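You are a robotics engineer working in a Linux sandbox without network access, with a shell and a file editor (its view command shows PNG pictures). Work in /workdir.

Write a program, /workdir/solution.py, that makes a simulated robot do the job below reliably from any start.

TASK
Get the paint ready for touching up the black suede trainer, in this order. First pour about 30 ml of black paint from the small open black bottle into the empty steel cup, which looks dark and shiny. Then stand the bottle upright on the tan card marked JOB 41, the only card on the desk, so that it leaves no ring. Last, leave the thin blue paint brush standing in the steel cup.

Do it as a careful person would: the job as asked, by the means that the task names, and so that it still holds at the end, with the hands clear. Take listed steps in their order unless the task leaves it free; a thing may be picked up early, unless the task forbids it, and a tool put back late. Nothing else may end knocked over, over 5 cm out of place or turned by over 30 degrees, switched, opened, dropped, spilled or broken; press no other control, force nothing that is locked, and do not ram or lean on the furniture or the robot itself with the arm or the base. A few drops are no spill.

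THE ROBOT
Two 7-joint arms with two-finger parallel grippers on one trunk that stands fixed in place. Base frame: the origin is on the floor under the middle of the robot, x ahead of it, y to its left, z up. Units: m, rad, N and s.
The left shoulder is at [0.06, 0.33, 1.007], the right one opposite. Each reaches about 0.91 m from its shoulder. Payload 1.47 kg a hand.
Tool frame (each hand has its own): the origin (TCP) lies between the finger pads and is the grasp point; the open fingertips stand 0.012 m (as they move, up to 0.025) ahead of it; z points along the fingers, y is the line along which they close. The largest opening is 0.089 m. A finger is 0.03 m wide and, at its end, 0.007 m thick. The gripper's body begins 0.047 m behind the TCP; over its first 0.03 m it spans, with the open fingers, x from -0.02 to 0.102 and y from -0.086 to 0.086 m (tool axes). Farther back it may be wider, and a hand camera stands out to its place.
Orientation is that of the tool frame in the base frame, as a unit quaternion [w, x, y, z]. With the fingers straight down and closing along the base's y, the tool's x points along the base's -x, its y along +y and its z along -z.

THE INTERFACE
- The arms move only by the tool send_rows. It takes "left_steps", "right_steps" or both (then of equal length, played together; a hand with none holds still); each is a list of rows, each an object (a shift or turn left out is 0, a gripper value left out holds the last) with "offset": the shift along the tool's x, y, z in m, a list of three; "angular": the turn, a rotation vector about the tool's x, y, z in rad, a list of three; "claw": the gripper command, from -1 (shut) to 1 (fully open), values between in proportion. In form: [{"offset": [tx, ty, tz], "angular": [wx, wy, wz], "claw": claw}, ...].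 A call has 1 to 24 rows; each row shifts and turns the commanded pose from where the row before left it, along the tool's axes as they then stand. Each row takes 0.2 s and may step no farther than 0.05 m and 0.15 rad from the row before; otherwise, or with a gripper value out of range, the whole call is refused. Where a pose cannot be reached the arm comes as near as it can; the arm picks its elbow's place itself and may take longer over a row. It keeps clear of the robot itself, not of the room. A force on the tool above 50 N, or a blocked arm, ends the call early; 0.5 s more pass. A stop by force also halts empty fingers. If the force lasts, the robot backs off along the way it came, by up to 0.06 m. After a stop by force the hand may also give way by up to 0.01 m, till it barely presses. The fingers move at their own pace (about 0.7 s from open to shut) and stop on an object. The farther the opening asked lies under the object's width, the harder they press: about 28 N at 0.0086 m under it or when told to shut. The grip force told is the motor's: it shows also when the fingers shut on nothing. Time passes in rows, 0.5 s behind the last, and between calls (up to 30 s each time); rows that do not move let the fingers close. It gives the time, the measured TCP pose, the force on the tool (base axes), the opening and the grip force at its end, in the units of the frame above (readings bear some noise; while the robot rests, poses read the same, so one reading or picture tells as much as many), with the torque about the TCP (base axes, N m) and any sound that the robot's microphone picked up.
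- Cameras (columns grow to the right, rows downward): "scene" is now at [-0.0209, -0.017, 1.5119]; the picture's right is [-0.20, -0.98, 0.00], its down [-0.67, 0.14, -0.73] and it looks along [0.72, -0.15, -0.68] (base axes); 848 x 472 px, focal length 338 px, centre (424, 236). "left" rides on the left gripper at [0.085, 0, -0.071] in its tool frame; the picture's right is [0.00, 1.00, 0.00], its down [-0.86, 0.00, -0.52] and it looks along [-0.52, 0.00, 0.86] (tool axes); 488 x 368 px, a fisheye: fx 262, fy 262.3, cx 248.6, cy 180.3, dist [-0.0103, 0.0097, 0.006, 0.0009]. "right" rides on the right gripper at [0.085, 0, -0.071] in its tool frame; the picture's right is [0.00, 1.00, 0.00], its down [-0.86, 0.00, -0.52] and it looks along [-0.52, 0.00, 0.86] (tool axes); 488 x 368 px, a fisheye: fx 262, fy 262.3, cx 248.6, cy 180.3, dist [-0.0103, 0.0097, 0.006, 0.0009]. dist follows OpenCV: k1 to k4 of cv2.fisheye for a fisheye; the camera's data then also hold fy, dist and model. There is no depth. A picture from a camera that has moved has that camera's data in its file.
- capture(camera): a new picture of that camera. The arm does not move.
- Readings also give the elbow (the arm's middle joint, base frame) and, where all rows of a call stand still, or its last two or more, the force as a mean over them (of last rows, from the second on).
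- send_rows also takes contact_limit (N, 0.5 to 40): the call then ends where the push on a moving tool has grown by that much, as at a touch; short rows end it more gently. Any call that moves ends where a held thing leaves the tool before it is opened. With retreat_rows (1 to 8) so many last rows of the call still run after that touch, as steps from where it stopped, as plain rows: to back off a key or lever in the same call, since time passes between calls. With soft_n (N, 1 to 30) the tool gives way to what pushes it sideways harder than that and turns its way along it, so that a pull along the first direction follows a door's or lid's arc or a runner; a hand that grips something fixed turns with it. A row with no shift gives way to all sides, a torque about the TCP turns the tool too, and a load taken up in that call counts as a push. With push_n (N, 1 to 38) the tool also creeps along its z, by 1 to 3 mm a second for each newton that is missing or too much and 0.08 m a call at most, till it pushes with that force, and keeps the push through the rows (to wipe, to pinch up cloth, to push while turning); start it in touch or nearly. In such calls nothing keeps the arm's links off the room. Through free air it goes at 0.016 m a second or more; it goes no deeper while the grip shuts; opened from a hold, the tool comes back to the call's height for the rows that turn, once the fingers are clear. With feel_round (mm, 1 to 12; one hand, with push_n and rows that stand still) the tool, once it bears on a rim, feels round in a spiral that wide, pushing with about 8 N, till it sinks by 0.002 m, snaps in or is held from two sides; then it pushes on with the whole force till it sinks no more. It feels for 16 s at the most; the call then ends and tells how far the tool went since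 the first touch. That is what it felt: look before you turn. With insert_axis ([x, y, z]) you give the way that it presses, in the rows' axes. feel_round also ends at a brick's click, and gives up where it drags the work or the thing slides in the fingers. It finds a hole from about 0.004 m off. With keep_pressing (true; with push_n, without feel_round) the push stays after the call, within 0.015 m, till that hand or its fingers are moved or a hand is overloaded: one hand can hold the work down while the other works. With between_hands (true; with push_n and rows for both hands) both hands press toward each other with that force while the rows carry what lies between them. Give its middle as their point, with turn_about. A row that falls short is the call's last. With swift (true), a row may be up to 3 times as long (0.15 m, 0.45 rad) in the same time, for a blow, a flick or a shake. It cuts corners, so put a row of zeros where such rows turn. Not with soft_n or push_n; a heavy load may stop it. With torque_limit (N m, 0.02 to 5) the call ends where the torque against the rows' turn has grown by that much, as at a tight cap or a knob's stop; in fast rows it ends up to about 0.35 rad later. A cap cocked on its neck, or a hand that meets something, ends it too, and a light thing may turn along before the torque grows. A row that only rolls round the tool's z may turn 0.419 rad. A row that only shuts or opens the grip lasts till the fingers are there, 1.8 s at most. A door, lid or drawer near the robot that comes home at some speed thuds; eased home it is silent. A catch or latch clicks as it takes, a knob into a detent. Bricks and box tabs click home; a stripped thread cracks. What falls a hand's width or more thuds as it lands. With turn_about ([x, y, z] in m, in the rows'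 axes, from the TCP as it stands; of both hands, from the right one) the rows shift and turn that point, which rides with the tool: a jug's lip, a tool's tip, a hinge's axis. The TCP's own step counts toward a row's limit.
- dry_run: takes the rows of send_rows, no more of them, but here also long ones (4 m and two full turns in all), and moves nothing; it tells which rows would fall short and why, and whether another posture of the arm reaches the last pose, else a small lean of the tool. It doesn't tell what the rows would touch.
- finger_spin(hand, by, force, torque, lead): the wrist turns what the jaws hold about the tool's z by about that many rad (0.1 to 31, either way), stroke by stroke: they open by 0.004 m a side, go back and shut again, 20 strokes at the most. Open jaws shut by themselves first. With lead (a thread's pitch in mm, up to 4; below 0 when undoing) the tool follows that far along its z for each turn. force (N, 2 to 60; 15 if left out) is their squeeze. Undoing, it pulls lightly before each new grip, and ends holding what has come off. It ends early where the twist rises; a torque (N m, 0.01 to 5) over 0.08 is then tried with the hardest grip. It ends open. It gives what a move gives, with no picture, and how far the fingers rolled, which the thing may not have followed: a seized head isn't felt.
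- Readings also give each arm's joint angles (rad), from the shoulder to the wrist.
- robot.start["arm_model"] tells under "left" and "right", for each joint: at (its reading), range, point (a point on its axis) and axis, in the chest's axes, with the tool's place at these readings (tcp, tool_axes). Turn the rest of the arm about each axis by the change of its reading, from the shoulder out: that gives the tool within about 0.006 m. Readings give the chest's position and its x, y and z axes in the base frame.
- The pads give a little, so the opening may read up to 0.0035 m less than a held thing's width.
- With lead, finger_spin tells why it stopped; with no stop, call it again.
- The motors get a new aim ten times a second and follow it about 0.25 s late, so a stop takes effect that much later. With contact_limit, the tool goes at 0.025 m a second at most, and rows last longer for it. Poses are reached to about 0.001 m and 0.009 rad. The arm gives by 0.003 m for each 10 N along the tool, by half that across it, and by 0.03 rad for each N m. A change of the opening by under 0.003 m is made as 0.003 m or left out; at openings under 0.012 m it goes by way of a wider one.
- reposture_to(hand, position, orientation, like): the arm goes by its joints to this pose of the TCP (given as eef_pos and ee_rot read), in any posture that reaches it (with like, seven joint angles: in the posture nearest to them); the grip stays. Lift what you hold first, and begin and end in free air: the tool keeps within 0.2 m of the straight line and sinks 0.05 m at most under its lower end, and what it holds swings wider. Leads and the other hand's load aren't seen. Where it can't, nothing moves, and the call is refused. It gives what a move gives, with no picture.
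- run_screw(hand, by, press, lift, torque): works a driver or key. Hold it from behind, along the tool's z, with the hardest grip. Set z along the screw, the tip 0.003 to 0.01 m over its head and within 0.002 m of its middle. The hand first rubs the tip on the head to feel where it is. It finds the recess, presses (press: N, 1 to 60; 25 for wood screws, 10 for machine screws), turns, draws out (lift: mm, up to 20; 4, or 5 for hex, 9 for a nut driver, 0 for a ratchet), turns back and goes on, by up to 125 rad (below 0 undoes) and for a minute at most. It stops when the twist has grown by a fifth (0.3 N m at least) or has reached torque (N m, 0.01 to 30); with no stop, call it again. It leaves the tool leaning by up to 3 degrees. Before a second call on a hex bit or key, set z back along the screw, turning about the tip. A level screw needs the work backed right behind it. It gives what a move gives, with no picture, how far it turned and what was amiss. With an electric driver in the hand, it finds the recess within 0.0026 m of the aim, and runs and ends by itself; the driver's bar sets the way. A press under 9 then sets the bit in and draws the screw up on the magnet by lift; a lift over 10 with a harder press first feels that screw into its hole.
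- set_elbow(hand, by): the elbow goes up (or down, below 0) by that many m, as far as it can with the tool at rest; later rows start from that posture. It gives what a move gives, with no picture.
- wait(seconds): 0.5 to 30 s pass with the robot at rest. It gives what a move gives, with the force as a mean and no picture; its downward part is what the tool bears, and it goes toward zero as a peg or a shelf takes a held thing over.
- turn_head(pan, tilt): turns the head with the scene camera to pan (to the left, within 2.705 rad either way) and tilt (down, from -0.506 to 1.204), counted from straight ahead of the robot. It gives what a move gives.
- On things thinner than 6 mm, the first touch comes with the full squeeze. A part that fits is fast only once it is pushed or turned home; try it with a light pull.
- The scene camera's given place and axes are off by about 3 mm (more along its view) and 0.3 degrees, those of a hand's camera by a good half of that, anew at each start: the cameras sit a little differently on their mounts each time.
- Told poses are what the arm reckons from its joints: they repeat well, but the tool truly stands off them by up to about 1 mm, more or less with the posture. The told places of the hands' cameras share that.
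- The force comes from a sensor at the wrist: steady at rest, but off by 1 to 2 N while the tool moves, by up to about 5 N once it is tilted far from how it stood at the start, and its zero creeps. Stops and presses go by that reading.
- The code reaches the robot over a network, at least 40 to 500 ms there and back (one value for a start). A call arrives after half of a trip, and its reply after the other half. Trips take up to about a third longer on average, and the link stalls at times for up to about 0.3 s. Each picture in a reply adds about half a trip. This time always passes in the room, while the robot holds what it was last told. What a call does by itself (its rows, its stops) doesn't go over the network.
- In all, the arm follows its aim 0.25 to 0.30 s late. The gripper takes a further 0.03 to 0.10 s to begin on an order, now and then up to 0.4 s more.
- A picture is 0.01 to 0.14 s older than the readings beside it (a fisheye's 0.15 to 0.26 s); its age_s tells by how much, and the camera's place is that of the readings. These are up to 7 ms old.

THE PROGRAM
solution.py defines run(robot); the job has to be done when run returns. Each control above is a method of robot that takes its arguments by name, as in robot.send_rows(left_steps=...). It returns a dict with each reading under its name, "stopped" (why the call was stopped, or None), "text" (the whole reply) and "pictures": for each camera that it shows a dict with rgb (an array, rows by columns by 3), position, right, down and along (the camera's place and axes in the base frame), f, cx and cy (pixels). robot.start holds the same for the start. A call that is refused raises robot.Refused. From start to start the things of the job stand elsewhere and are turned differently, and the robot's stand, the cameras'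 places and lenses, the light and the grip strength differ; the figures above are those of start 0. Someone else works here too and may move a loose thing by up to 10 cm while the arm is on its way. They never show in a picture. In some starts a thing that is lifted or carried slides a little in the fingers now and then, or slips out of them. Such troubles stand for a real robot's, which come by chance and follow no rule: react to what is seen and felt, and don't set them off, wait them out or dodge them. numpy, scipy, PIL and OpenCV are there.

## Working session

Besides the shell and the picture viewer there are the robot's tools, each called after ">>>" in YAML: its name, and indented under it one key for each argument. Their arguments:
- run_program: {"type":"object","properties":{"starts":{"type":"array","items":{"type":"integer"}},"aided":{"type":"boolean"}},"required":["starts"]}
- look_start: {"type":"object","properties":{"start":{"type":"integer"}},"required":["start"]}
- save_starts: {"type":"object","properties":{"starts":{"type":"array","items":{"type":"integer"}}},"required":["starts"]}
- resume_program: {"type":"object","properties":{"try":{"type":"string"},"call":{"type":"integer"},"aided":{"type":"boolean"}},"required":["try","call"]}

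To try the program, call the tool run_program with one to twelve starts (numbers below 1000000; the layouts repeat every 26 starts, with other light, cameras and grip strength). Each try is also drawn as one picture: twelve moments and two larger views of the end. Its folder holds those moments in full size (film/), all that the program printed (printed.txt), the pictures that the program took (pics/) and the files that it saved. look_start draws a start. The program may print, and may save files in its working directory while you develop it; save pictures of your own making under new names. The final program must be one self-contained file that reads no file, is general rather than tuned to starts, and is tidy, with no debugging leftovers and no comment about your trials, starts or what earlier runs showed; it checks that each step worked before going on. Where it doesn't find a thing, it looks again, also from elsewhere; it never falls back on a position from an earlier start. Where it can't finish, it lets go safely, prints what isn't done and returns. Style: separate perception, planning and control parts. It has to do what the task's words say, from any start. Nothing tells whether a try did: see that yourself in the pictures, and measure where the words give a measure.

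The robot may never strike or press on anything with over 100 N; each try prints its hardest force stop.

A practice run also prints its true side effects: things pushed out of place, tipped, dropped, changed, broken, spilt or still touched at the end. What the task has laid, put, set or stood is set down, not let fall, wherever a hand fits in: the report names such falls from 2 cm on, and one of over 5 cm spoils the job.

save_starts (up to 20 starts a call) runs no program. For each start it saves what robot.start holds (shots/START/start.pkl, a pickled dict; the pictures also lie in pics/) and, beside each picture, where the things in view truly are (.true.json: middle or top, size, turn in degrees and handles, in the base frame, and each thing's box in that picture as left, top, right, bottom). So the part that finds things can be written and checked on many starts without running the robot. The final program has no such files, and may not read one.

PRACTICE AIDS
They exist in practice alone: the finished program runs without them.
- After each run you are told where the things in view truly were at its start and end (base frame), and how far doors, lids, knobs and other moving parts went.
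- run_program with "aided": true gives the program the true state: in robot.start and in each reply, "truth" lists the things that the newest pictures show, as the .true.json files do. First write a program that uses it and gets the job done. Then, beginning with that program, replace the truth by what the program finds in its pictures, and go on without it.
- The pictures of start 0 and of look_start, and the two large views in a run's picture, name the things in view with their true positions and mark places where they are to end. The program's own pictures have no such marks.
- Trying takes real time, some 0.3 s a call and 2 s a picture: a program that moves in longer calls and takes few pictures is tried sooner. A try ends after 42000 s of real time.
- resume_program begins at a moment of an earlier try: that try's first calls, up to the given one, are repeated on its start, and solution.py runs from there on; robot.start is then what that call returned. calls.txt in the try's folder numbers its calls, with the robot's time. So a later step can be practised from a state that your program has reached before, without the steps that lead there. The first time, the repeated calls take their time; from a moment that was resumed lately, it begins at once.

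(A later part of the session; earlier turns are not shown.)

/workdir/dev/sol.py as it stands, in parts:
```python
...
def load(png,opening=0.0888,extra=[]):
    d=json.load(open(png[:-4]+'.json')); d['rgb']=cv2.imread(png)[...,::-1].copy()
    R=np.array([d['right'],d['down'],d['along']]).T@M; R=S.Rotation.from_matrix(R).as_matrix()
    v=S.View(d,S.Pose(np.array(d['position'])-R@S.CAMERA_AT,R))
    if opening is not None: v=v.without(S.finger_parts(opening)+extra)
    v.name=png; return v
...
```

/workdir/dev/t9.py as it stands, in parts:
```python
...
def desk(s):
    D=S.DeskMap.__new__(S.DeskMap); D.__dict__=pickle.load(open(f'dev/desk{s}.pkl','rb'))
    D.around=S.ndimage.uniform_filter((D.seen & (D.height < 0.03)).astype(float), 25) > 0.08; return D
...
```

>>> run_program:
  starts: [2,11,6,3]
  aided: true

```text
start 2: the program ran to its end; ended at 514 s after 235 calls; force stops 0; side effects: none; picture: runs/016_start2/film.png
truly, at the start (base frame, m): black paint bottle middle [0.8, 0.441, 0.737], turned -45.0 degrees; steel cup middle [0.506, -0.225, 0.746], turned -148.0 degrees; job board middle [0.773, -0.237, 0.701], turned -150.0 degrees; paint brush middle [0.689, 0.254, 0.712], turned 86.0 degrees; suede trainer middle [0.562, 0.11, 0.756], turned 80.0 degrees
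truly, at the end (base frame, m): black paint bottle middle [0.766, -0.234, 0.739], turned -82.0 degrees; steel cup middle [0.506, -0.225, 0.746], turned -148.0 degrees; job board middle [0.773, -0.237, 0.701], turned -150.0 degrees; paint brush middle [0.52, -0.237, 0.788], turned 135.0 degrees
truly, parts that move: ticket button slides from 0 (shut) to 2 (open) mm: -0 at the start, -0 to -0 on the way, -0 at the end; padlock key turns from 0 (shut) to 90 (open) degrees: -0 at the start, -0 to -0 on the way, -0 at the end; brass key turns from -100 (shut) to 100 (open) degrees: -0 at the start, -0 to -0 on the way, -0 at the end; drawer key turns from -100 (shut) to 100 (open) degrees: 0 at the start, 0 to 0 on the way, 0 at the end; lock button slides from 0 (shut) to 1 (open) mm: -0 at the start, -0 to -0 on the way, -0 at the end; unlock button slides from 0 (shut) to 1 (open) mm: -0 at the start, -0 to -0 on the way, -0 at the end; find button slides from 0 (shut) to 1 (open) mm: -0 at the start, -0 to -0 on the way, -0 at the end; key ring turns from -20 (shut) to 150 (open) degrees: -1.2 at the start, -1.2 to -1.2 on the way, -1.2 at the end
gauge 0.0 t 193
dip 76.6 False
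gauge 0.0 t 215
solution.py:1639: RuntimeWarning: invalid value encountered in arccos
  wrap('refit_bottle',lambda r,v,h,*a:((r.world(BOTTLE_HEIGHT*UP)*1000).round(1),'tilt',round(float(np.degrees(np.arccos((v.tool.R@r.R)[2,2]))),1),v.tool.world(r.world(0.037*UP))))
gauge 0.0 t 276
dip 76.6 True
gauge 16.9 t 320
dip 82.6 True
gauge 25.5 t 362
dip 85.5 True
gauge 31.6 t 405
About 32 ml are in the cup.
Done.

start 11: the program ran to its end; ended at 656 s after 297 calls; force stops 0; side effects: none; picture: runs/016_start11/film.png
truly, at the start (base frame, m): black paint bottle middle [0.542, 0.368, 0.737], turned -87.0 degrees; steel cup middle [0.613, -0.294, 0.746], turned -35.0 degrees; job board middle [0.831, -0.115, 0.701], turned -52.0 degrees; paint brush middle [0.558, 0.117, 0.712], turned 131.0 degrees; black paint cap middle [0.49, 0.215, 0.709], turned 15.0 degrees
truly, at the end (base frame, m): black paint bottle middle [0.811, -0.127, 0.739], turned -96.0 degrees; steel cup middle [0.613, -0.294, 0.746], turned -35.0 degrees; job board middle [0.831, -0.115, 0.701], turned -52.0 degrees; paint brush middle [0.63, -0.298, 0.788], turned 166.0 degrees; sauce cap middle [0.697, 0.386, 0.902], turned -78.0 degrees; key remote middle [0.526, 0.288, 0.707], turned 46.0 degrees; sauce bottle middle [0.697, 0.386, 0.804], turned -78.0 degrees
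truly, parts that move: brass key turns from -100 (shut) to 100 (open) degrees: -0 at the start, -0 to -0 on the way, -0 at the end; drawer key turns from -100 (shut) to 100 (open) degrees: 0 at the start, 0 to 0 on the way, 0 at the end; padlock key turns from 0 (shut) to 90 (open) degrees: -0 at the start, -0 to -0 on the way, -0 at the end; padlock shackle turns from 0 (shut) to -180 (open) degrees: -183.6 at the start, -183.7 to -183.6 on the way, -183.7 at the end; ticket button slides from 0 (shut) to 2 (open) mm: -0 at the start, -0 to -0 on the way, -0 at the end; lock button slides from 0 (shut) to 1 (open) mm: -0 at the start, -0 to -0 on the way, -0 at the end; find button slides from 0 (shut) to 1 (open) mm: -0 at the start, -0 to -0 on the way, -0 at the end; key ring turns from -20 (shut) to 150 (open) degrees: -1.2 at the start, -1.2 to -1.2 on the way, -1.2 at the end
gauge 0.0 t 197
dip 76.6 True
gauge 13.2 t 242
dip 87.3 False
gauge 13.2 t 263
dip 84.9 False
gauge 12.8 t 284
dip 85.2 True
gauge 20.2 t 326
dip 92.3 True
gauge 28.1 t 370
dip 94.0 True
gauge 28.9 t 413
About 29 ml are in the cup.
Trouble: the right hand has no clear way.
Trouble: the left hand lost what it held.
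Done.

start 6: the program ran to its end; ended at 607 s after 296 calls; force stops 0; side effects: none; picture: runs/016_start6/film.png
truly, at the start (base frame, m): black paint bottle middle [0.504, 0.378, 0.737], turned 0.0 degrees; steel cup middle [0.551, -0.327, 0.746], turned -157.0 degrees; job board middle [0.874, -0.053, 0.701], turned -54.0 degrees; paint brush middle [0.558, 0.167, 0.712], turned 131.0 degrees; black paint cap middle [0.49, 0.265, 0.709], turned 15.0 degrees; phone middle [0.554, 0.185, 0.704], turned 1.0 degrees; motorbike key middle [0.51, 0.293, 0.705], turned 170.0 degrees; padlock key middle [0.582, 0.249, 0.713], turned to -0.0 degrees (shut 0.0, open 90.0); key remote middle [0.526, 0.338, 0.707], turned 46.0 degrees; brass key middle [0.565, 0.309, 0.706], turned to -0.0 degrees (shut -100.0, open 100.0); suede trainer middle [0.569, -0.025, 0.756], turned 125.0 degrees; sauce cap middle [0.697, 0.436, 0.902], turned -78.0 degrees; empty sachet middle [0.615, 0.186, 0.701], its own corners [[0.6, 0.163, 0.7], [0.63, 0.164, 0.7], [0.629, 0.209, 0.7], [0.599, 0.208, 0.7]], 100% lying open; padlock middle [0.632, 0.247, 0.711], turned -3.0 degrees; key bunch middle [0.569, 0.325, 0.703], turned 0.0 degrees; stud box lid middle [0.595, 0.36, 0.728], turned 1.0 degrees
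truly, at the end (base frame, m): black paint bottle middle [0.504, 0.378, 0.737], turned 0.0 degrees; steel cup middle [0.551, -0.327, 0.746], turned -157.0 degrees; job board middle [0.874, -0.053, 0.701], turned -54.0 degrees; paint brush middle [0.558, 0.167, 0.712], turned 131.0 degrees; sauce cap middle [0.697, 0.436, 0.902], turned -78.0 degrees; find button middle [0.529, 0.334, 0.714], slid to -0.0 (shut 0.0, open 0.001); unlock button middle [0.537, 0.343, 0.714], slid to -0.0 (shut 0.0, open 0.001); lock button middle [0.544, 0.351, 0.714], slid to -0.0 (shut 0.0, open 0.001); key remote middle [0.532, 0.338, 0.707], turned 49.0 degrees; stud box lid middle [0.595, 0.36, 0.728], turned 1.0 degrees; sauce bottle middle [0.697, 0.436, 0.804], turned -78.0 degrees; black paint cap middle [0.49, 0.265, 0.709], turned 15.0 degrees
truly, parts that move: padlock key turns from 0 (shut) to 90 (open) degrees: -0 at the start, -0 to -0 on the way, -0 at the end; brass key turns from -100 (shut) to 100 (open) degrees: -0 at the start, -0 to -0 on the way, -0 at the end; drawer key turns from -100 (shut) to 100 (open) degrees: 0 at the start, 0 to 0 on the way, 0 at the end; ticket button slides from 0 (shut) to 2 (open) mm: -0 at the start, -0 to -0 on the way, -0 at the end; padlock shackle turns from 0 (shut) to -180 (open) degrees: -183.6 at the start, -183.6 to -183.6 on the way, -183.6 at the end; find button slides from 0 (shut) to 1 (open) mm: -0 at the start, -0 to -0 on the way, -0 at the end; unlock button slides from 0 (shut) to 1 (open) mm: -0 at the start, -0 to -0 on the way, -0 at the end; lock button slides from 0 (shut) to 1 (open) mm: -0 at the start, -0 to -0 on the way, -0 at the end
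Trouble: the bottle could not be gripped.
Trouble: the bottle could not be gripped.
Trouble: the bottle could not be gripped.
Trouble: the bottle could not be gripped.
Not done: pour the paint into the cup; stand the bottle on the card; stand the brush in the cup.

start 3: the program ran to its end; ended at 352 s after 176 calls; force stops 0; side effects: black paint is still touched; picture: runs/016_start3/film.png
truly, at the start (base frame, m): black paint bottle middle [0.532, 0.322, 0.737], turned -175.0 degrees; steel cup middle [0.686, -0.335, 0.746], turned -175.0 degrees; job board middle [0.781, -0.172, 0.701], turned -75.0 degrees; paint brush middle [0.558, 0.067, 0.712], turned 131.0 degrees; black paint cap middle [0.49, 0.165, 0.709], turned 15.0 degrees; phone middle [0.554, 0.085, 0.704], turned 1.0 degrees; padlock key middle [0.582, 0.149, 0.713], turned to -0.0 degrees (shut 0.0, open 90.0); motorbike key middle [0.51, 0.193, 0.705], turned 170.0 degrees; suede trainer middle [0.569, -0.125, 0.756], turned 125.0 degrees; empty sachet middle [0.615, 0.086, 0.701], its own corners [[0.6, 0.063, 0.7], [0.63, 0.064, 0.7], [0.629, 0.109, 0.7], [0.599, 0.108, 0.7]], 100% lying open; brass key middle [0.565, 0.209, 0.706], turned to -0.0 degrees (shut -100.0, open 100.0); key remote middle [0.526, 0.238, 0.707], turned 46.0 degrees; padlock middle [0.632, 0.147, 0.711], turned -3.0 degrees; sauce cap middle [0.697, 0.336, 0.902], turned -78.0 degrees; key bunch middle [0.569, 0.225, 0.703], turned 0.0 degrees; drawer key middle [0.568, 0.222, 0.701], turned to 0.0 degrees (shut -100.0, open 100.0)
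truly, at the end (base frame, m): black paint bottle middle [0.655, -0.198, 0.898], turned -122.0 degrees; steel cup middle [0.686, -0.335, 0.746], turned -175.0 degrees; job board middle [0.781, -0.172, 0.701], turned -75.0 degrees; paint brush middle [0.558, 0.067, 0.712], turned 131.0 degrees; suede trainer middle [0.569, -0.125, 0.756], turned 125.0 degrees; ticket button middle [0.754, -0.002, 0.801], slid to -0.0 (shut 0.0, open 0.002); ticket printer middle [0.726, 0.028, 0.751], turned 0.0 degrees; ticket printer cord middle [0.927, -0.045, 0.731]; empty sachet middle [0.615, 0.086, 0.701], its own corners [[0.6, 0.063, 0.7], [0.63, 0.064, 0.7], [0.629, 0.109, 0.7], [0.599, 0.108, 0.7]], 100% lying open; ticket printer plug middle [0.975, -0.032, 0.85], turned 0.0 degrees; phone middle [0.554, 0.085, 0.704], turned 1.0 degrees; sauce cap middle [0.697, 0.336, 0.902], turned -78.0 degrees; padlock middle [0.632, 0.147, 0.711], turned -3.0 degrees; padlock key middle [0.582, 0.149, 0.713], turned to -0.0 degrees (shut 0.0, open 90.0); cigarette pack middle [0.761, 0.149, 0.711], turned -87.0 degrees; padlock key ring middle [0.564, 0.15, 0.712], turned to -3.8 degrees (shut -120.0, open 120.0)
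truly, parts that move: padlock key turns from 0 (shut) to 90 (open) degrees: -0 at the start, -0 to -0 on the way, -0 at the end; brass key turns from -100 (shut) to 100 (open) degrees: -0 at the start, -0 to -0 on the way, -0 at the end; drawer key turns from -100 (shut) to 100 (open) degrees: 0 at the start, 0 to 0 on the way, 0 at the end; padlock shackle turns from 0 (shut) to -180 (open) degrees: -183.6 at the start, -183.6 to -183.6 on the way, -183.6 at the end; ticket button slides from 0 (shut) to 2 (open) mm: -0 at the start, -0 to -0 on the way, -0 at the end; lock button slides from 0 (shut) to 1 (open) mm: -0 at the start, -0 to -0 on the way, -0 at the end; unlock button slides from 0 (shut) to 1 (open) mm: -0 at the start, -0 to -0 on the way, -0 at the end; find button slides from 0 (shut) to 1 (open) mm: -0 at the start, -0 to -0 on the way, -0 at the end
Trouble: there is no free spot for the bottle.
solution.py:1639: RuntimeWarning: invalid value encountered in arccos
  wrap('refit_bottle',lambda r,v,h,*a:((r.world(BOTTLE_HEIGHT*UP)*1000).round(1),'tilt',round(float(np.degrees(np.arccos((v.tool.R@r.R)[2,2]))),1),v.tool.world(r.world(0.037*UP))))
gauge 0.0 t 188
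dip 76.6 True
gauge 11.3 t 229
dip 88.6 True
gauge 25.1 t 271
dip 92.4 True
gauge 29.6 t 311
About 30 ml are in the cup.
Trouble: the right hand has no clear way.
Trouble: the right hand has no clear way.
Trouble: the right hand has no clear way.
Trouble: the right hand has no clear way.
Trouble: the right hand has no clear way.
Trouble: the right hand has no clear way.
The hands could not be cleared safely.
Not done: stand the bottle on the card; stand the brush in the cup.
```

```bash
cd /workdir; ls runs | tail -8; grep -n -v survey runs/016_start6/log.txt | cut -c1-230 | sed -n 40,110p
```

```text
012_start0
013_start0
014_start0
015_start0
016_start11
016_start2
016_start3
016_start6
58:111.7 l send_rows p[0.5011 0.3775 0.7372] w0.0700 F[0.5, 0.2, 1.9] q[-0.95  0.53  0.91  2.54 -2.2   0.84  2.47] stopped in row 12 (left hand): the force on the tool changed by as much as was asked; the commanded pose now lies o
59:115.2 l send_rows p[0.5    0.3777 0.9755] w0.0700 F[0.0, 0.0, 0.0] q[-0.5  -0.45  0.45  2.66 -0.7   0.32  1.21] 
60:   ranked (38, 44, 4.51)
61:117.8 l send_rows p[0.5014 0.3784 0.9769] w0.0700 F[0.0, -0.3, -0.3] q[-0.5  -0.45  0.45  2.66 -0.7   0.33  1.21] 
62:120.6 l send_rows p[0.5023 0.3779 0.8256] w0.0700 F[-0.1, 0.0, -0.1] q[-1.28  0.12  1.24  2.58 -1.87  0.51  2.3 ] 
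63:  VIEW 23 left pick_bottle  black paint bottle[0.504, 0.378, 0.737]t0 steel cup[0.551, -0.327, 0.746]t0 paint brush[0.558, 0.167, 0.712]t22
64:   find_ring [0.5012 0.378  0.696 ]
65:122.5 l send_rows p[0.501  0.3782 0.8161] w0.0700 F[0.1, 0.0, -0.2] q[-1.25  0.19  1.22  2.58 -1.92  0.57  2.31] 
66:126.9 l send_rows p[0.5009 0.3779 0.7372] w0.0700 F[-0.4, 0.2, 1.3] q[-1.04  0.59  1.    2.54 -2.2   0.89  2.42] stopped in row 12 (left hand): the force on the tool changed by as much as was asked; the commanded pose now lies 
67:130.4 l send_rows p[0.4994 0.3763 0.9758] w0.0700 F[0.0, -0.1, -0.2] q[-0.51 -0.46  0.47  2.67 -0.67  0.33  1.2 ] 
68:   ranked (38, 44, 4.23)
69:132.6 l send_rows p[0.5014 0.3784 0.976 ] w0.0700 F[0.3, 0.0, -0.1] q[-0.73 -0.53  0.67  2.7  -0.88  0.19  1.43] 
70:135.4 l send_rows p[0.5018 0.3777 0.8262] w0.0700 F[0.3, -0.1, -0.2] q[-1.63 -1.1   1.6   2.74 -0.81 -0.52  1.91] 
71:  VIEW 24 left pick_bottle  black paint bottle[0.504, 0.378, 0.737]t0 steel cup[0.551, -0.327, 0.746]t0 paint brush[0.558, 0.167, 0.712]t22
72:   find_ring [0.501  0.3782 0.696 ]
73:137.6 l send_rows p[0.5014 0.3786 0.8166] w0.0700 F[0.2, -0.1, -0.3] q[-1.66 -1.14  1.64  2.74 -0.77 -0.57  1.9 ] 
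74:142.0 l send_rows p[0.5009 0.3784 0.7369] w0.0700 F[0.4, -0.1, 0.6] q[-1.74 -1.39  1.92  2.67 -0.5  -0.67  1.98] stopped in row 12 (left hand): the force on the tool changed by as much as was asked; the commanded pose now lies 
75:145.5 l send_rows p[0.5017 0.378  0.9755] w0.0700 F[0.4, 0.0, -0.2] q[-0.72 -0.52  0.66  2.7  -0.9   0.2   1.46] 
76:TROUBLE the bottle could not be gripped ['attempt', 'goes_through', 'pour', 'hold_bottle', 'pick_bottle']
77:147.1 l send_rows p[0.5019 0.3778 0.9766] w0.0700 F[0.3, 0.0, -0.1] q[-0.72 -0.53  0.66  2.7  -0.9   0.2   1.45] 
78:148.6 r send_rows p[ 0.3799 -0.4504  1.0991] w0.0888 F[-0.36, -0.58, -0.06] q[ 0.12 -0.97 -0.36  2.55 -0.36  1.01  0.13] 
79:150.1 l send_rows p[0.5019 0.3779 0.9765] w0.0700 F[0.28, -0.1, -0.18] q[-0.72 -0.53  0.66  2.7  -0.9   0.2   1.45] 
80:152.3 l send_rows p[0.478  0.3755 1.1001] w0.0700 F[0.3, -0.2, -0.3] q[-0.3  -0.71  0.3   2.58 -0.54  0.58  1.  ] 
81:154.6 l reposture_to p[0.3797 0.4505 1.1004] w0.0700 F[-0.1, 0.2, -0.4] q[-0.34 -0.89 -0.06  2.55  0.06  0.96 -0.2 ] 
82:155.8 l send_rows p[0.3802 0.4502 1.1002] w0.0888 F[0.13, 0.0, -0.12] q[-0.34 -0.89 -0.06  2.55  0.06  0.96 -0.2 ] 
83:157.3 l reposture_to p[0.325  0.28   1.0747] w0.0888 F[-0.2, -0.1, 0.0] q[ 0.18 -1.25  0.08  2.77 -0.05  1.08  0.24] 
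85:159.7 l send_rows p[0.3781 0.3901 1.0739] w0.0888 F[0.4, 0.1, -0.2] q[ 0.08 -1.05 -0.25  2.7  -0.2   0.9  -0.04] 
87:162.2 l send_rows p[0.4292 0.2796 1.0744] w0.0888 F[0.1, 0.0, 0.0] q[ 0.15 -0.82  0.02  2.63 -0.11  0.74  0.24] 
89:164.6 l send_rows p[0.4815 0.3902 1.0734] w0.0888 F[-0.1, 0.3, 0.0] q[ 0.13 -0.63 -0.27  2.52 -0.13  0.63 -0.06] 
91:166.9 l send_rows p[0.5327 0.279  1.0727] w0.0888 F[0.1, 0.1, -0.2] q[ 0.13 -0.43 -0.01  2.41 -0.16  0.54  0.24] 
93:169.4 l send_rows p[0.585  0.3905 1.072 ] w0.0888 F[0.4, 0.0, 0.0] q[ 0.18 -0.26 -0.3   2.28  0.01  0.47 -0.14] 
95:171.8 l send_rows p[0.6371 0.2797 1.0715] w0.0888 F[0.2, 0.0, -0.1] q[ 0.2  -0.09 -0.1   2.12 -0.14  0.46  0.2 ] 
97:174.2 l send_rows p[0.6881 0.3904 1.072 ] w0.0888 F[0.1, -0.2, 0.0] q[ 0.1   0.08 -0.21  1.94  0.18  0.45 -0.23] 
99:176.6 l send_rows p[0.7398 0.28   1.0699] w0.0888 F[0.0, 0.0, 0.0] q[ 0.25  0.24 -0.18  1.75 -0.02  0.46  0.1 ] 
101:180.2 l send_rows p[0.38   0.4499 1.101 ] w0.0888 F[-0.2, 0.0, -0.2] q[ 0.04 -0.95 -0.31  2.55 -0.3   1.    0.09] 
102:181.1 r send_rows p[ 0.3799 -0.4504  1.0991] w0.0888 F[-0.22, -0.48, -0.03] q[ 0.12 -0.97 -0.36  2.55 -0.36  1.01  0.13] 
103:182.7 r reposture_to p[ 0.3253 -0.2002  1.0747] w0.0888 F[0.0, -0.6, 0.4] q[ 0.41 -1.08  0.18  2.7  -0.14  1.04  0.58] 
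105:185.1 r send_rows p[ 0.3782 -0.3104  1.0739] w0.0888 F[-0.2, -0.5, -0.2] q[ 0.3  -1.06 -0.14  2.71 -0.28  0.93  0.29] 
107:187.5 r send_rows p[ 0.4293 -0.1989  1.0737] w0.0888 F[-0.3, -0.7, 0.0] q[ 0.34 -0.71  0.08  2.56 -0.26  0.75  0.56] 
109:189.9 r send_rows p[ 0.4803 -0.3103  1.0726] w0.0888 F[-0.4, -0.6, 0.1] q[ 0.28 -0.64 -0.2   2.54 -0.29  0.64  0.27] 
111:192.3 r send_rows p[ 0.5329 -0.1999  1.0731] w0.0888 F[-0.1, -0.7, -0.2] q[ 0.29 -0.37  0.03  2.35 -0.32  0.58  0.53] 
113:194.7 r send_rows p[ 0.5848 -0.3102  1.0719] w0.0888 F[-0.2, -0.6, 0.3] q[ 0.28 -0.27 -0.22  2.28 -0.18  0.48  0.17] 
115:197.1 r send_rows p[ 0.6376 -0.1995  1.0728] w0.0888 F[-0.5, -0.8, -0.1] q[ 0.3  -0.04 -0.05  2.05 -0.32  0.5   0.48] 
117:199.6 r send_rows p[ 0.6877 -0.3105  1.0723] w0.0888 F[-0.1, -0.6, 0.2] q[ 0.19  0.07 -0.16  1.96 -0.03  0.43  0.05] 
119:202.0 r send_rows p[ 0.7412 -0.2001  1.0704] w0.0888 F[-0.6, -0.8, 0.4] q[ 0.33  0.29 -0.13  1.68 -0.21  0.5   0.36] 
121:206.2 r send_rows p[ 0.3785 -0.449   1.0992] w0.0888 F[-0.4, -0.8, 0.2] q[ 0.11 -0.97 -0.35  2.55 -0.35  1.01  0.14] 
122:   find_card Card(centre=array([ 0.876 , -0.054 ,  0.6984]), heading=np.float64(0.6283185307179586))
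123:   find_brush Brush(butt=array([0.6206, 0.0965, 0.7064]), way=array([-0.6606,  0.7508,  0.    ]))
124:233.7 l send_rows p[0.3805 0.4497 1.101 ] w0.0700 F[0.0, 0.05, -0.03] q[ 0.04 -0.94 -0.3   2.55 -0.3   1.    0.09] 
125:   ranked (41, 44, 4.42)
126:237.3 l send_rows p[0.5023 0.3798 0.9766] w0.0700 F[-0.1, 0.2, 0.0] q[-0.47 -0.44  0.42  2.65 -0.73  0.35  1.24] 
127:240.1 l send_rows p[0.5023 0.3794 0.8266] w0.0700 F[-0.1, -0.1, -0.1] q[-0.96  0.06  0.92  2.57 -1.87  0.44  2.32] 
128:  VIEW 43 left pick_bottle  black paint bottle[0.504, 0.378, 0.737]t0 steel cup[0.551, -0.327, 0.746]t0 paint brush[0.558, 0.167, 0.712]t22
129:   find_ring [0.5013 0.3781 0.6964]
130:242.3 l send_rows p[0.5012 0.3782 0.8166] w0.0700 F[0.1, -0.1, -0.1] q[-0.95  0.11  0.91  2.57 -1.92  0.49  2.35] 
131:246.7 l send_rows p[0.5011 0.3773 0.7372] w0.0700 F[-0.1, 0.2, 0.4] q[-0.88  0.49  0.85  2.53 -2.18  0.79  2.5 ] stopped in row 12 (left hand): the force on the tool changed by as much as was asked; the commanded pose now lies
132:250.2 l send_rows p[0.5003 0.3779 0.9773] w0.0700 F[0.0, 0.0, 0.0] q[-0.48 -0.45  0.44  2.66 -0.71  0.34  1.23] 
133:   ranked (39, 44, 4.67)
134:252.9 l send_rows p[0.5013 0.3777 0.9758] w0.0700 F[0.1, 0.0, -0.1] q[-0.49 -0.45  0.45  2.66 -0.73  0.33  1.24] 
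135:255.7 l send_rows p[0.5009 0.3773 0.8263] w0.0700 F[-0.1, 0.0, 0.1] q[-1.1   0.07  1.05  2.57 -1.87  0.45  2.32] 
136:  VIEW 44 left pick_bottle  black paint bottle[0.504, 0.378, 0.737]t0 steel cup[0.551, -0.327, 0.746]t0 paint brush[0.558, 0.167, 0.712]t22
137:   find_ring [0.5012 0.3779 0.6964]
138:257.6 l send_rows p[0.5015 0.3787 0.817 ] w0.0700 F[0.3, -0.4, 0.1] q[-1.13  0.14  1.09  2.57 -1.92  0.52  2.34] 
139:262.0 l send_rows p[0.5005 0.3778 0.7374] w0.0700 F[-0.1, 0.4, 1.0] q[-0.96  0.54  0.92  2.54 -2.19  0.85  2.47] stopped in row 12 (left hand): the force on the tool changed by as much as was asked; the commanded pose now lies
140:265.6 l send_rows p[0.5021 0.377  0.9762] w0.0700 F[-0.1, 0.2, 0.0] q[-0.52 -0.45  0.48  2.66 -0.7   0.33  1.22] 
141:   ranked (38, 44, 4.65)
142:268.1 l send_rows p[0.5012 0.3786 0.9761] w0.0700 F[-0.1, 0.1, 0.1] q[-0.52 -0.46  0.48  2.66 -0.7   0.32  1.22] 
143:270.9 l send_rows p[0.5019 0.3767 0.8268] w0.0700 F[0.0, 0.0, -0.1] q[-1.44  0.19  1.41  2.58 -1.87  0.56  2.25] 
144:  VIEW 45 left pick_bottle  black paint bottle[0.504, 0.378, 0.737]t0 steel cup[0.551, -0.327, 0.746]t0 paint brush[0.558, 0.167, 0.712]t22
145:   find_ring [0.5011 0.378  0.6964]
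146:273.0 l send_rows p[0.5005 0.3783 0.8165] w0.0700 F[-0.3, 0.1, 0.0] q[-1.37  0.26  1.35  2.59 -1.92  0.64  2.29] 
```

```bash
cd /workdir && grep -n -v survey runs/016_start3/log.txt | cut -c1-230 | tail -50
```

```text
224:317.4 r send_rows p[ 0.6619 -0.1961  0.9788] w0.0459 F[0.2, -0.1, -0.8] q[-2.27 -0.85  1.84  1.39 -1.95 -1.03  2.42] 
225:318.9 l send_rows p[0.3803 0.4501 1.1004] w0.0700 F[-0.13, 0.0, -0.25] q[-0.34 -0.89 -0.06  2.56  0.06  0.96 -0.2 ] 
226:   ranked (13, 20, 5.0)
227:321.1 r send_rows p[ 0.6669 -0.1959  0.8973] w0.0459 F[0.3, 0.0, -0.4] q[-2.28 -0.88  1.97  1.55 -1.86 -0.86  2.27] 
228:  VIEW 38 right look_around_load  black paint bottle[0.656, -0.198, 0.898]t9 steel cup[0.686, -0.335, 0.746]t0 paint brush[0.558, 0.067, 0.712]t22
229:   find_card Card(centre=array([ 0.784, -0.17 ,  0.7  ]), heading=np.float64(0.2617993877991494))
230:  VIEW 39 right check_grip  black paint bottle[0.657, -0.198, 0.899]t9 steel cup[0.686, -0.335, 0.746]t0 paint brush[0.558, 0.067, 0.712]t22
231:   refit_bottle (array([ 18.7,   0.6, -32.8]), 'tilt', 1.9, array([ 0.6637, -0.1972,  0.898 ]))
232:   ranked (0, 105, None)
233:TROUBLE the right hand has no clear way ['attempt', 'goes_through', 'stand_on_card', 'plan_to_stand', 'plan']
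234:325.0 r send_rows p[ 0.6674 -0.1956  0.9792] w0.0459 F[0.0, 0.0, -0.7] q[-2.27 -0.83  1.86  1.4  -1.96 -0.99  2.42] 
235:326.4 l send_rows p[0.3803 0.4501 1.1004] w0.0700 F[-0.21, -0.01, -0.34] q[-0.34 -0.89 -0.06  2.56  0.06  0.96 -0.2 ] 
236:   ranked (13, 20, 5.0)
237:328.6 r send_rows p[ 0.6668 -0.1969  0.898 ] w0.0459 F[-0.2, 0.0, -0.7] q[-2.26 -0.84  1.98  1.62 -1.82 -0.8   2.2 ] 
238:  VIEW 40 right look_around_load  black paint bottle[0.656, -0.199, 0.898]t7 steel cup[0.686, -0.335, 0.746]t0 paint brush[0.558, 0.067, 0.712]t22
239:   find_card Card(centre=array([ 0.784, -0.17 ,  0.7  ]), heading=np.float64(0.2617993877991494))
240:  VIEW 41 right check_grip  black paint bottle[0.656, -0.199, 0.898]t7 steel cup[0.686, -0.335, 0.746]t0 paint brush[0.558, 0.067, 0.712]t22
241:   refit_bottle (array([ 17.4,   0.3, -31.3]), 'tilt', 0.4, array([ 0.6635, -0.198 ,  0.8966]))
242:   ranked (0, 105, None)
243:TROUBLE the right hand has no clear way ['clear_hands', 'set_bottle_aside', 'stand_on_card', 'plan_to_stand', 'plan']
244:332.4 r send_rows p[ 0.6669 -0.1964  0.9777] w0.0459 F[0.1, 0.1, -0.7] q[-2.27 -0.84  1.86  1.41 -1.96 -0.99  2.41] 
245:333.9 l send_rows p[0.3803 0.4501 1.1004] w0.0700 F[-0.1, -0.04, -0.35] q[-0.34 -0.89 -0.06  2.56  0.06  0.96 -0.2 ] 
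246:   ranked (13, 20, 5.0)
247:336.1 r send_rows p[ 0.6672 -0.1965  0.8983] w0.0459 F[-0.2, 0.0, -0.5] q[-2.27 -0.85  1.97  1.6  -1.83 -0.82  2.22] 
248:  VIEW 42 right look_around_load  black paint bottle[0.657, -0.198, 0.899]t7 steel cup[0.686, -0.335, 0.746]t0 paint brush[0.558, 0.067, 0.712]t22
249:   find_card Card(centre=array([ 0.784, -0.17 ,  0.7  ]), heading=np.float64(0.2617993877991494))
250:  VIEW 43 right check_grip  black paint bottle[0.657, -0.198, 0.898]t7 steel cup[0.686, -0.335, 0.746]t0 paint brush[0.558, 0.067, 0.712]t22
251:   refit_bottle (array([ 17.2,   0.1, -31.4]), 'tilt', 0.1, array([ 0.6637, -0.1974,  0.897 ]))
252:   ranked (0, 105, None)
253:TROUBLE the right hand has no clear way ['clear_hands', 'set_bottle_aside', 'stand_on_card', 'plan_to_stand', 'plan']
254:339.9 r send_rows p[ 0.667  -0.1965  0.9782] w0.0459 F[-0.1, 0.1, -0.7] q[-2.27 -0.84  1.86  1.41 -1.94 -1.    2.4 ] 
255:341.4 l send_rows p[0.3803 0.4501 1.1004] w0.0700 F[-0.12, 0.07, -0.31] q[-0.34 -0.89 -0.06  2.56  0.06  0.96 -0.2 ] 
256:   ranked (13, 20, 5.0)
257:343.6 r send_rows p[ 0.6667 -0.1964  0.8977] w0.0459 F[-0.3, 0.0, -0.5] q[-2.27 -0.85  1.97  1.6  -1.83 -0.82  2.22] 
258:  VIEW 44 right look_around_load  black paint bottle[0.655, -0.199, 0.898]t5 steel cup[0.686, -0.335, 0.746]t0 paint brush[0.558, 0.067, 0.712]t22
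259:   find_card Card(centre=array([ 0.784, -0.17 ,  0.7  ]), heading=np.float64(0.2617993877991494))
260:  VIEW 45 right check_grip  black paint bottle[0.655, -0.199, 0.898]t5 steel cup[0.686, -0.335, 0.746]t0 paint brush[0.558, 0.067, 0.712]t22
261:   refit_bottle (array([  8.9,   0.3, -26.2]), 'tilt', 4.7, array([ 0.6624, -0.1977,  0.8875]))
262:   ranked (0, 105, None)
263:TROUBLE the right hand has no clear way ['clear_hands', 'set_bottle_aside', 'stand_on_card', 'plan_to_stand', 'plan']
264:347.4 r send_rows p[ 0.6673 -0.1967  0.9787] w0.0459 F[-0.1, 0.0, -0.7] q[-2.36 -0.91  1.86  1.22 -1.99 -1.13  2.52] 
265:348.8 l send_rows p[0.3803 0.4501 1.1004] w0.0700 F[-0.13, 0.05, -0.48] q[-0.34 -0.89 -0.06  2.56  0.06  0.96 -0.2 ] 
266:   ranked (12, 20, 5.0)
267:351.2 r send_rows p[ 0.6665 -0.1956  0.8972] w0.0459 F[-0.1, 0.0, -0.7] q[-2.32 -0.94  1.95  1.44 -1.9  -0.95  2.37] 
268:  VIEW 46 right look_around_load  black paint bottle[0.655, -0.198, 0.898]t10 steel cup[0.686, -0.335, 0.746]t0 paint brush[0.558, 0.067, 0.712]t22
269:   find_card Card(centre=array([ 0.784, -0.17 ,  0.7  ]), heading=np.float64(0.2617993877991494))
270:  VIEW 47 right check_grip  black paint bottle[0.655, -0.198, 0.898]t10 steel cup[0.686, -0.335, 0.746]t0 paint brush[0.558, 0.067, 0.712]t22
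271:   refit_bottle (array([  7.9,   0.6, -25.1]), 'tilt', 0.3, array([ 0.6614, -0.1974,  0.8859]))
272:   ranked (0, 105, None)
273:TROUBLE the right hand has no clear way ['clear_hands', 'set_bottle_aside', 'stand_on_card', 'plan_to_stand', 'plan']
```

```bash
cd /workdir && grep -n -v survey runs/016_start3/log.txt | cut -c1-200 | sed -n 36,206p | grep -v "send_rows\|wait" | cut -c1-160; python3 - <<'P'
import glob,pickle
for f in sorted(glob.glob('runs/*/desk.pkl')): print(f.split('/')[1], round(pickle.load(open(f,'rb'))['z'],4), end='; ')
P
```

```text
54:  VIEW 23 left grip_bottle  black paint bottle[0.532, 0.322, 0.737]t0 steel cup[0.686, -0.335, 0.746]t0 paint brush[0.558, 0.067, 0.712]t22
55:   refit_bottle (array([ 28.2,  -0.2, -29.6]), 'tilt', 0.0, array([0.5324, 0.3212, 0.7378]))
58:   ranked (0, 21, None)
59:   ranked (31, 33, 4.29)
60:   ranked (0, 21, None)
61:   ranked (33, 33, 4.65)
62:   ranked (0, 21, None)
63:   ranked (33, 33, 4.57)
64:   ranked (0, 21, None)
65:   ranked (33, 33, 4.84)
66:   ranked (0, 21, None)
67:   ranked (33, 33, 4.53)
68:   ranked (0, 21, None)
69:   ranked (33, 33, 4.86)
70:   ranked (0, 21, None)
71:   ranked (30, 33, 4.32)
72:   ranked (0, 21, None)
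73:   ranked (27, 33, 4.81)
74:TROUBLE there is no free spot for the bottle ['attempt', 'goes_through', 'pour', 'hold_bottle', 'park_bottle']
77:   ranked (0, 21, None)
78:   ranked (31, 33, 4.29)
79:   ranked (1, 21, 4.54)
80:   ranked (33, 33, 4.65)
81:   ranked (0, 21, None)
82:   ranked (33, 33, 4.57)
83:   ranked (0, 21, None)
84:   ranked (33, 33, 4.84)
85:   ranked (1, 21, 3.76)
86:   ranked (33, 33, 4.53)
87:   ranked (0, 21, None)
88:   ranked (33, 33, 4.86)
89:   ranked (1, 21, 2.82)
90:   ranked (30, 33, 4.32)
91:   ranked (1, 21, 4.42)
92:   ranked (27, 33, 4.81)
93:   ranked (1, 21, 4.54)
96:  VIEW 24 left check_grip  black paint bottle[0.49, -0.262, 0.9]t0 steel cup[0.686, -0.335, 0.746]t0 paint brush[0.558, 0.067, 0.712]t22
97:   refit_bottle (array([ 27.8,  -0.9, -30. ]), 'tilt', 0.8, array([ 0.4927, -0.261 ,  0.9016]))
98:   ranked (19, 21, 4.86)
108:147.7 l reposture_to p[0.3801 0.4501 1.1005] w0.0700 F[0.0, -0.2, -0.4] q[-0.34 -0.89 -0.06  2.56  0.06  0.96 -0.2 ] 
109:   ranked (76, 169, 3.45)
110:   ranked (21, 105, 1.65)
111:   ranked (73, 169, 3.48)
112:   ranked (21, 105, 1.68)
113:   ranked (68, 169, 3.53)
114:   ranked (28, 105, 1.73)
116:   ranked (32, 33, 6.87)
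119:  VIEW 25 right pick_bottle  black paint bottle[0.49, -0.261, 0.737]t0 steel cup[0.686, -0.335, 0.746]t0 paint brush[0.558, 0.067, 0.712]t22
120:   find_ring [ 0.4932 -0.2613  0.698 ]
123:  VIEW 26 right grip_bottle  black paint bottle[0.49, -0.261, 0.737]t0 steel cup[0.686, -0.335, 0.746]t0 paint brush[0.558, 0.067, 0.712]t22
124:   refit_bottle (array([ 28.8,   0.2, -26.2]), 'tilt', nan, array([ 0.4923, -0.2615,  0.7355]))
126:  VIEW 27 right grip_bottle  black paint bottle[0.49, -0.26, 0.737]t0 steel cup[0.686, -0.335, 0.746]t0 paint brush[0.558, 0.067, 0.712]t22
127:   refit_bottle (array([ 28.8,  -0.1, -26.2]), 'tilt', 0.5, array([ 0.4927, -0.2607,  0.7359]))
130:   ranked (18, 20, 4.62)
132:  VIEW 28 right look_around_load  black paint bottle[0.576, -0.292, 0.902]t0 steel cup[0.686, -0.335, 0.746]t0 paint brush[0.558, 0.067, 0.712]t22
133:   find_ring [ 0.6892 -0.3361  0.698 ]
134:   ranked (9, 13, 4.25)
138:  VIEW 29 right view_into_cup  black paint bottle[0.617, -0.336, 0.795]t0 steel cup[0.686, -0.335, 0.746]t0 paint brush[0.558, 0.067, 0.712]t22
140:   refit_bottle (array([ 28.8,   0.6, -26.2]), 'tilt', 0.2, array([ 0.619 , -0.3364,  0.7933]))
141:   find_ring [ 0.689  -0.3355  0.698 ]
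142:GAUGE 0.0 most 70.0
143:DIP 76.6
144:   ranked (40, 169, 2.55)
147:  VIEW 30 right tip_bottle  black paint bottle[0.676, -0.373, 0.85]t42 steel cup[0.686, -0.335, 0.746]t0 paint brush[0.558, 0.067, 0.712]t22
148:   refit_bottle (array([ 28.5,   0.1, -26.6]), 'tilt', 41.5, array([ 0.6783, -0.3736,  0.8484]))
149:   find_ring [ 0.6876 -0.3349  0.698 ]
158:   ranked (5, 13, 4.11)
162:  VIEW 31 right view_into_cup  black paint bottle[0.617, -0.333, 0.795]t0 steel cup[0.686, -0.335, 0.746]t0 paint brush[0.558, 0.067, 0.712]t22
164:   refit_bottle (array([ 28.7,   0.3, -26.3]), 'tilt', 0.4, array([ 0.6194, -0.3338,  0.7936]))
165:   find_ring [ 0.6891 -0.3355  0.698 ]
166:   paint_in_cup 11.305478556441647
167:GAUGE 11.3 most 34.0
168:DIP 88.6
169:   ranked (31, 169, 2.02)
172:  VIEW 32 right tip_bottle  black paint bottle[0.677, -0.374, 0.85]t42 steel cup[0.686, -0.335, 0.746]t0 paint brush[0.558, 0.067, 0.712]t22
173:   refit_bottle (array([ 28. ,  -0. , -27.1]), 'tilt', 41.2, array([ 0.6789, -0.3741,  0.848 ]))
174:   find_ring [ 0.6874 -0.3347  0.698 ]
182:   ranked (5, 13, 4.03)
186:  VIEW 33 right view_into_cup  black paint bottle[0.617, -0.334, 0.794]t0 steel cup[0.686, -0.335, 0.746]t0 paint brush[0.558, 0.067, 0.712]t22
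188:   refit_bottle (array([ 28.6,   0.5, -26.5]), 'tilt', 0.1, array([ 0.6195, -0.3349,  0.793 ]))
189:   find_ring [ 0.6895 -0.3355  0.698 ]
190:   paint_in_cup 25.103274144420247
191:GAUGE 25.1 most 37.3
192:DIP 92.4
193:   ranked (32, 169, 1.91)
196:  VIEW 34 right tip_bottle  black paint bottle[0.686, -0.375, 0.852]t42 steel cup[0.686, -0.335, 0.746]t0 paint brush[0.558, 0.067, 0.712]t22
197:   refit_bottle (array([ 27.3,   0.3, -27.1]), 'tilt', 41.7, array([ 0.6887, -0.376 ,  0.8506]))
198:   find_ring [ 0.6876 -0.3352  0.698 ]
206:   ranked (9, 13, 4.23)
210:  VIEW 35 right view_into_cup  black paint bottle[0.613, -0.335, 0.791]t3 steel cup[0.686, -0.335, 0.746]t0 paint brush[0.558, 0.067, 0.712]t22
212:   refit_bottle (array([ 23.3,   0.3, -30. ]), 'tilt', 7.7, array([ 0.6184, -0.3352,  0.7917]))
213:   find_ring [ 0.6892 -0.3355  0.698 ]
214:   paint_in_cup 29.649939516914152
215:GAUGE 29.6 most 34.9
216:   ranked (18, 20, 4.95)
218:  VIEW 36 right look_around_load  black paint bottle[0.652, -0.198, 0.898]t1 steel cup[0.686, -0.335, 0.746]t0 paint brush[0.558, 0.067, 0.712]t22
219:   find_card Card(centre=array([ 0.784, -0.17 ,  0.7  ]), heading=np.float64(0.2617993877991494))
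220:  VIEW 37 right check_grip  black paint bottle[0.652, -0.198, 0.898]t1 steel cup[0.686, -0.335, 0.746]t0 paint brush[0.558, 0.067, 0.712]t22
221:   refit_bottle (array([ 13. ,  -0.1, -26.9]), 'tilt', 7.4, array([ 0.6595, -0.1955,  0.8901]))
222:   ranked (0, 105, None)
223:TROUBLE the right hand has no clear way ['attempt', 'goes_through', 'stand_on_card', 'plan_to_stand', 'plan']
009_start0 0.7005; 010_start0 0.7006; 010_start2 0.6992; 011_start0 0.7012; 011_start11 0.699; 011_start2 0.6996; 011_start23 0.7008; 016_start11 0.6993; 016_start2 0.6992; 016_start3 0.698; 016_start6 0.697; 
```

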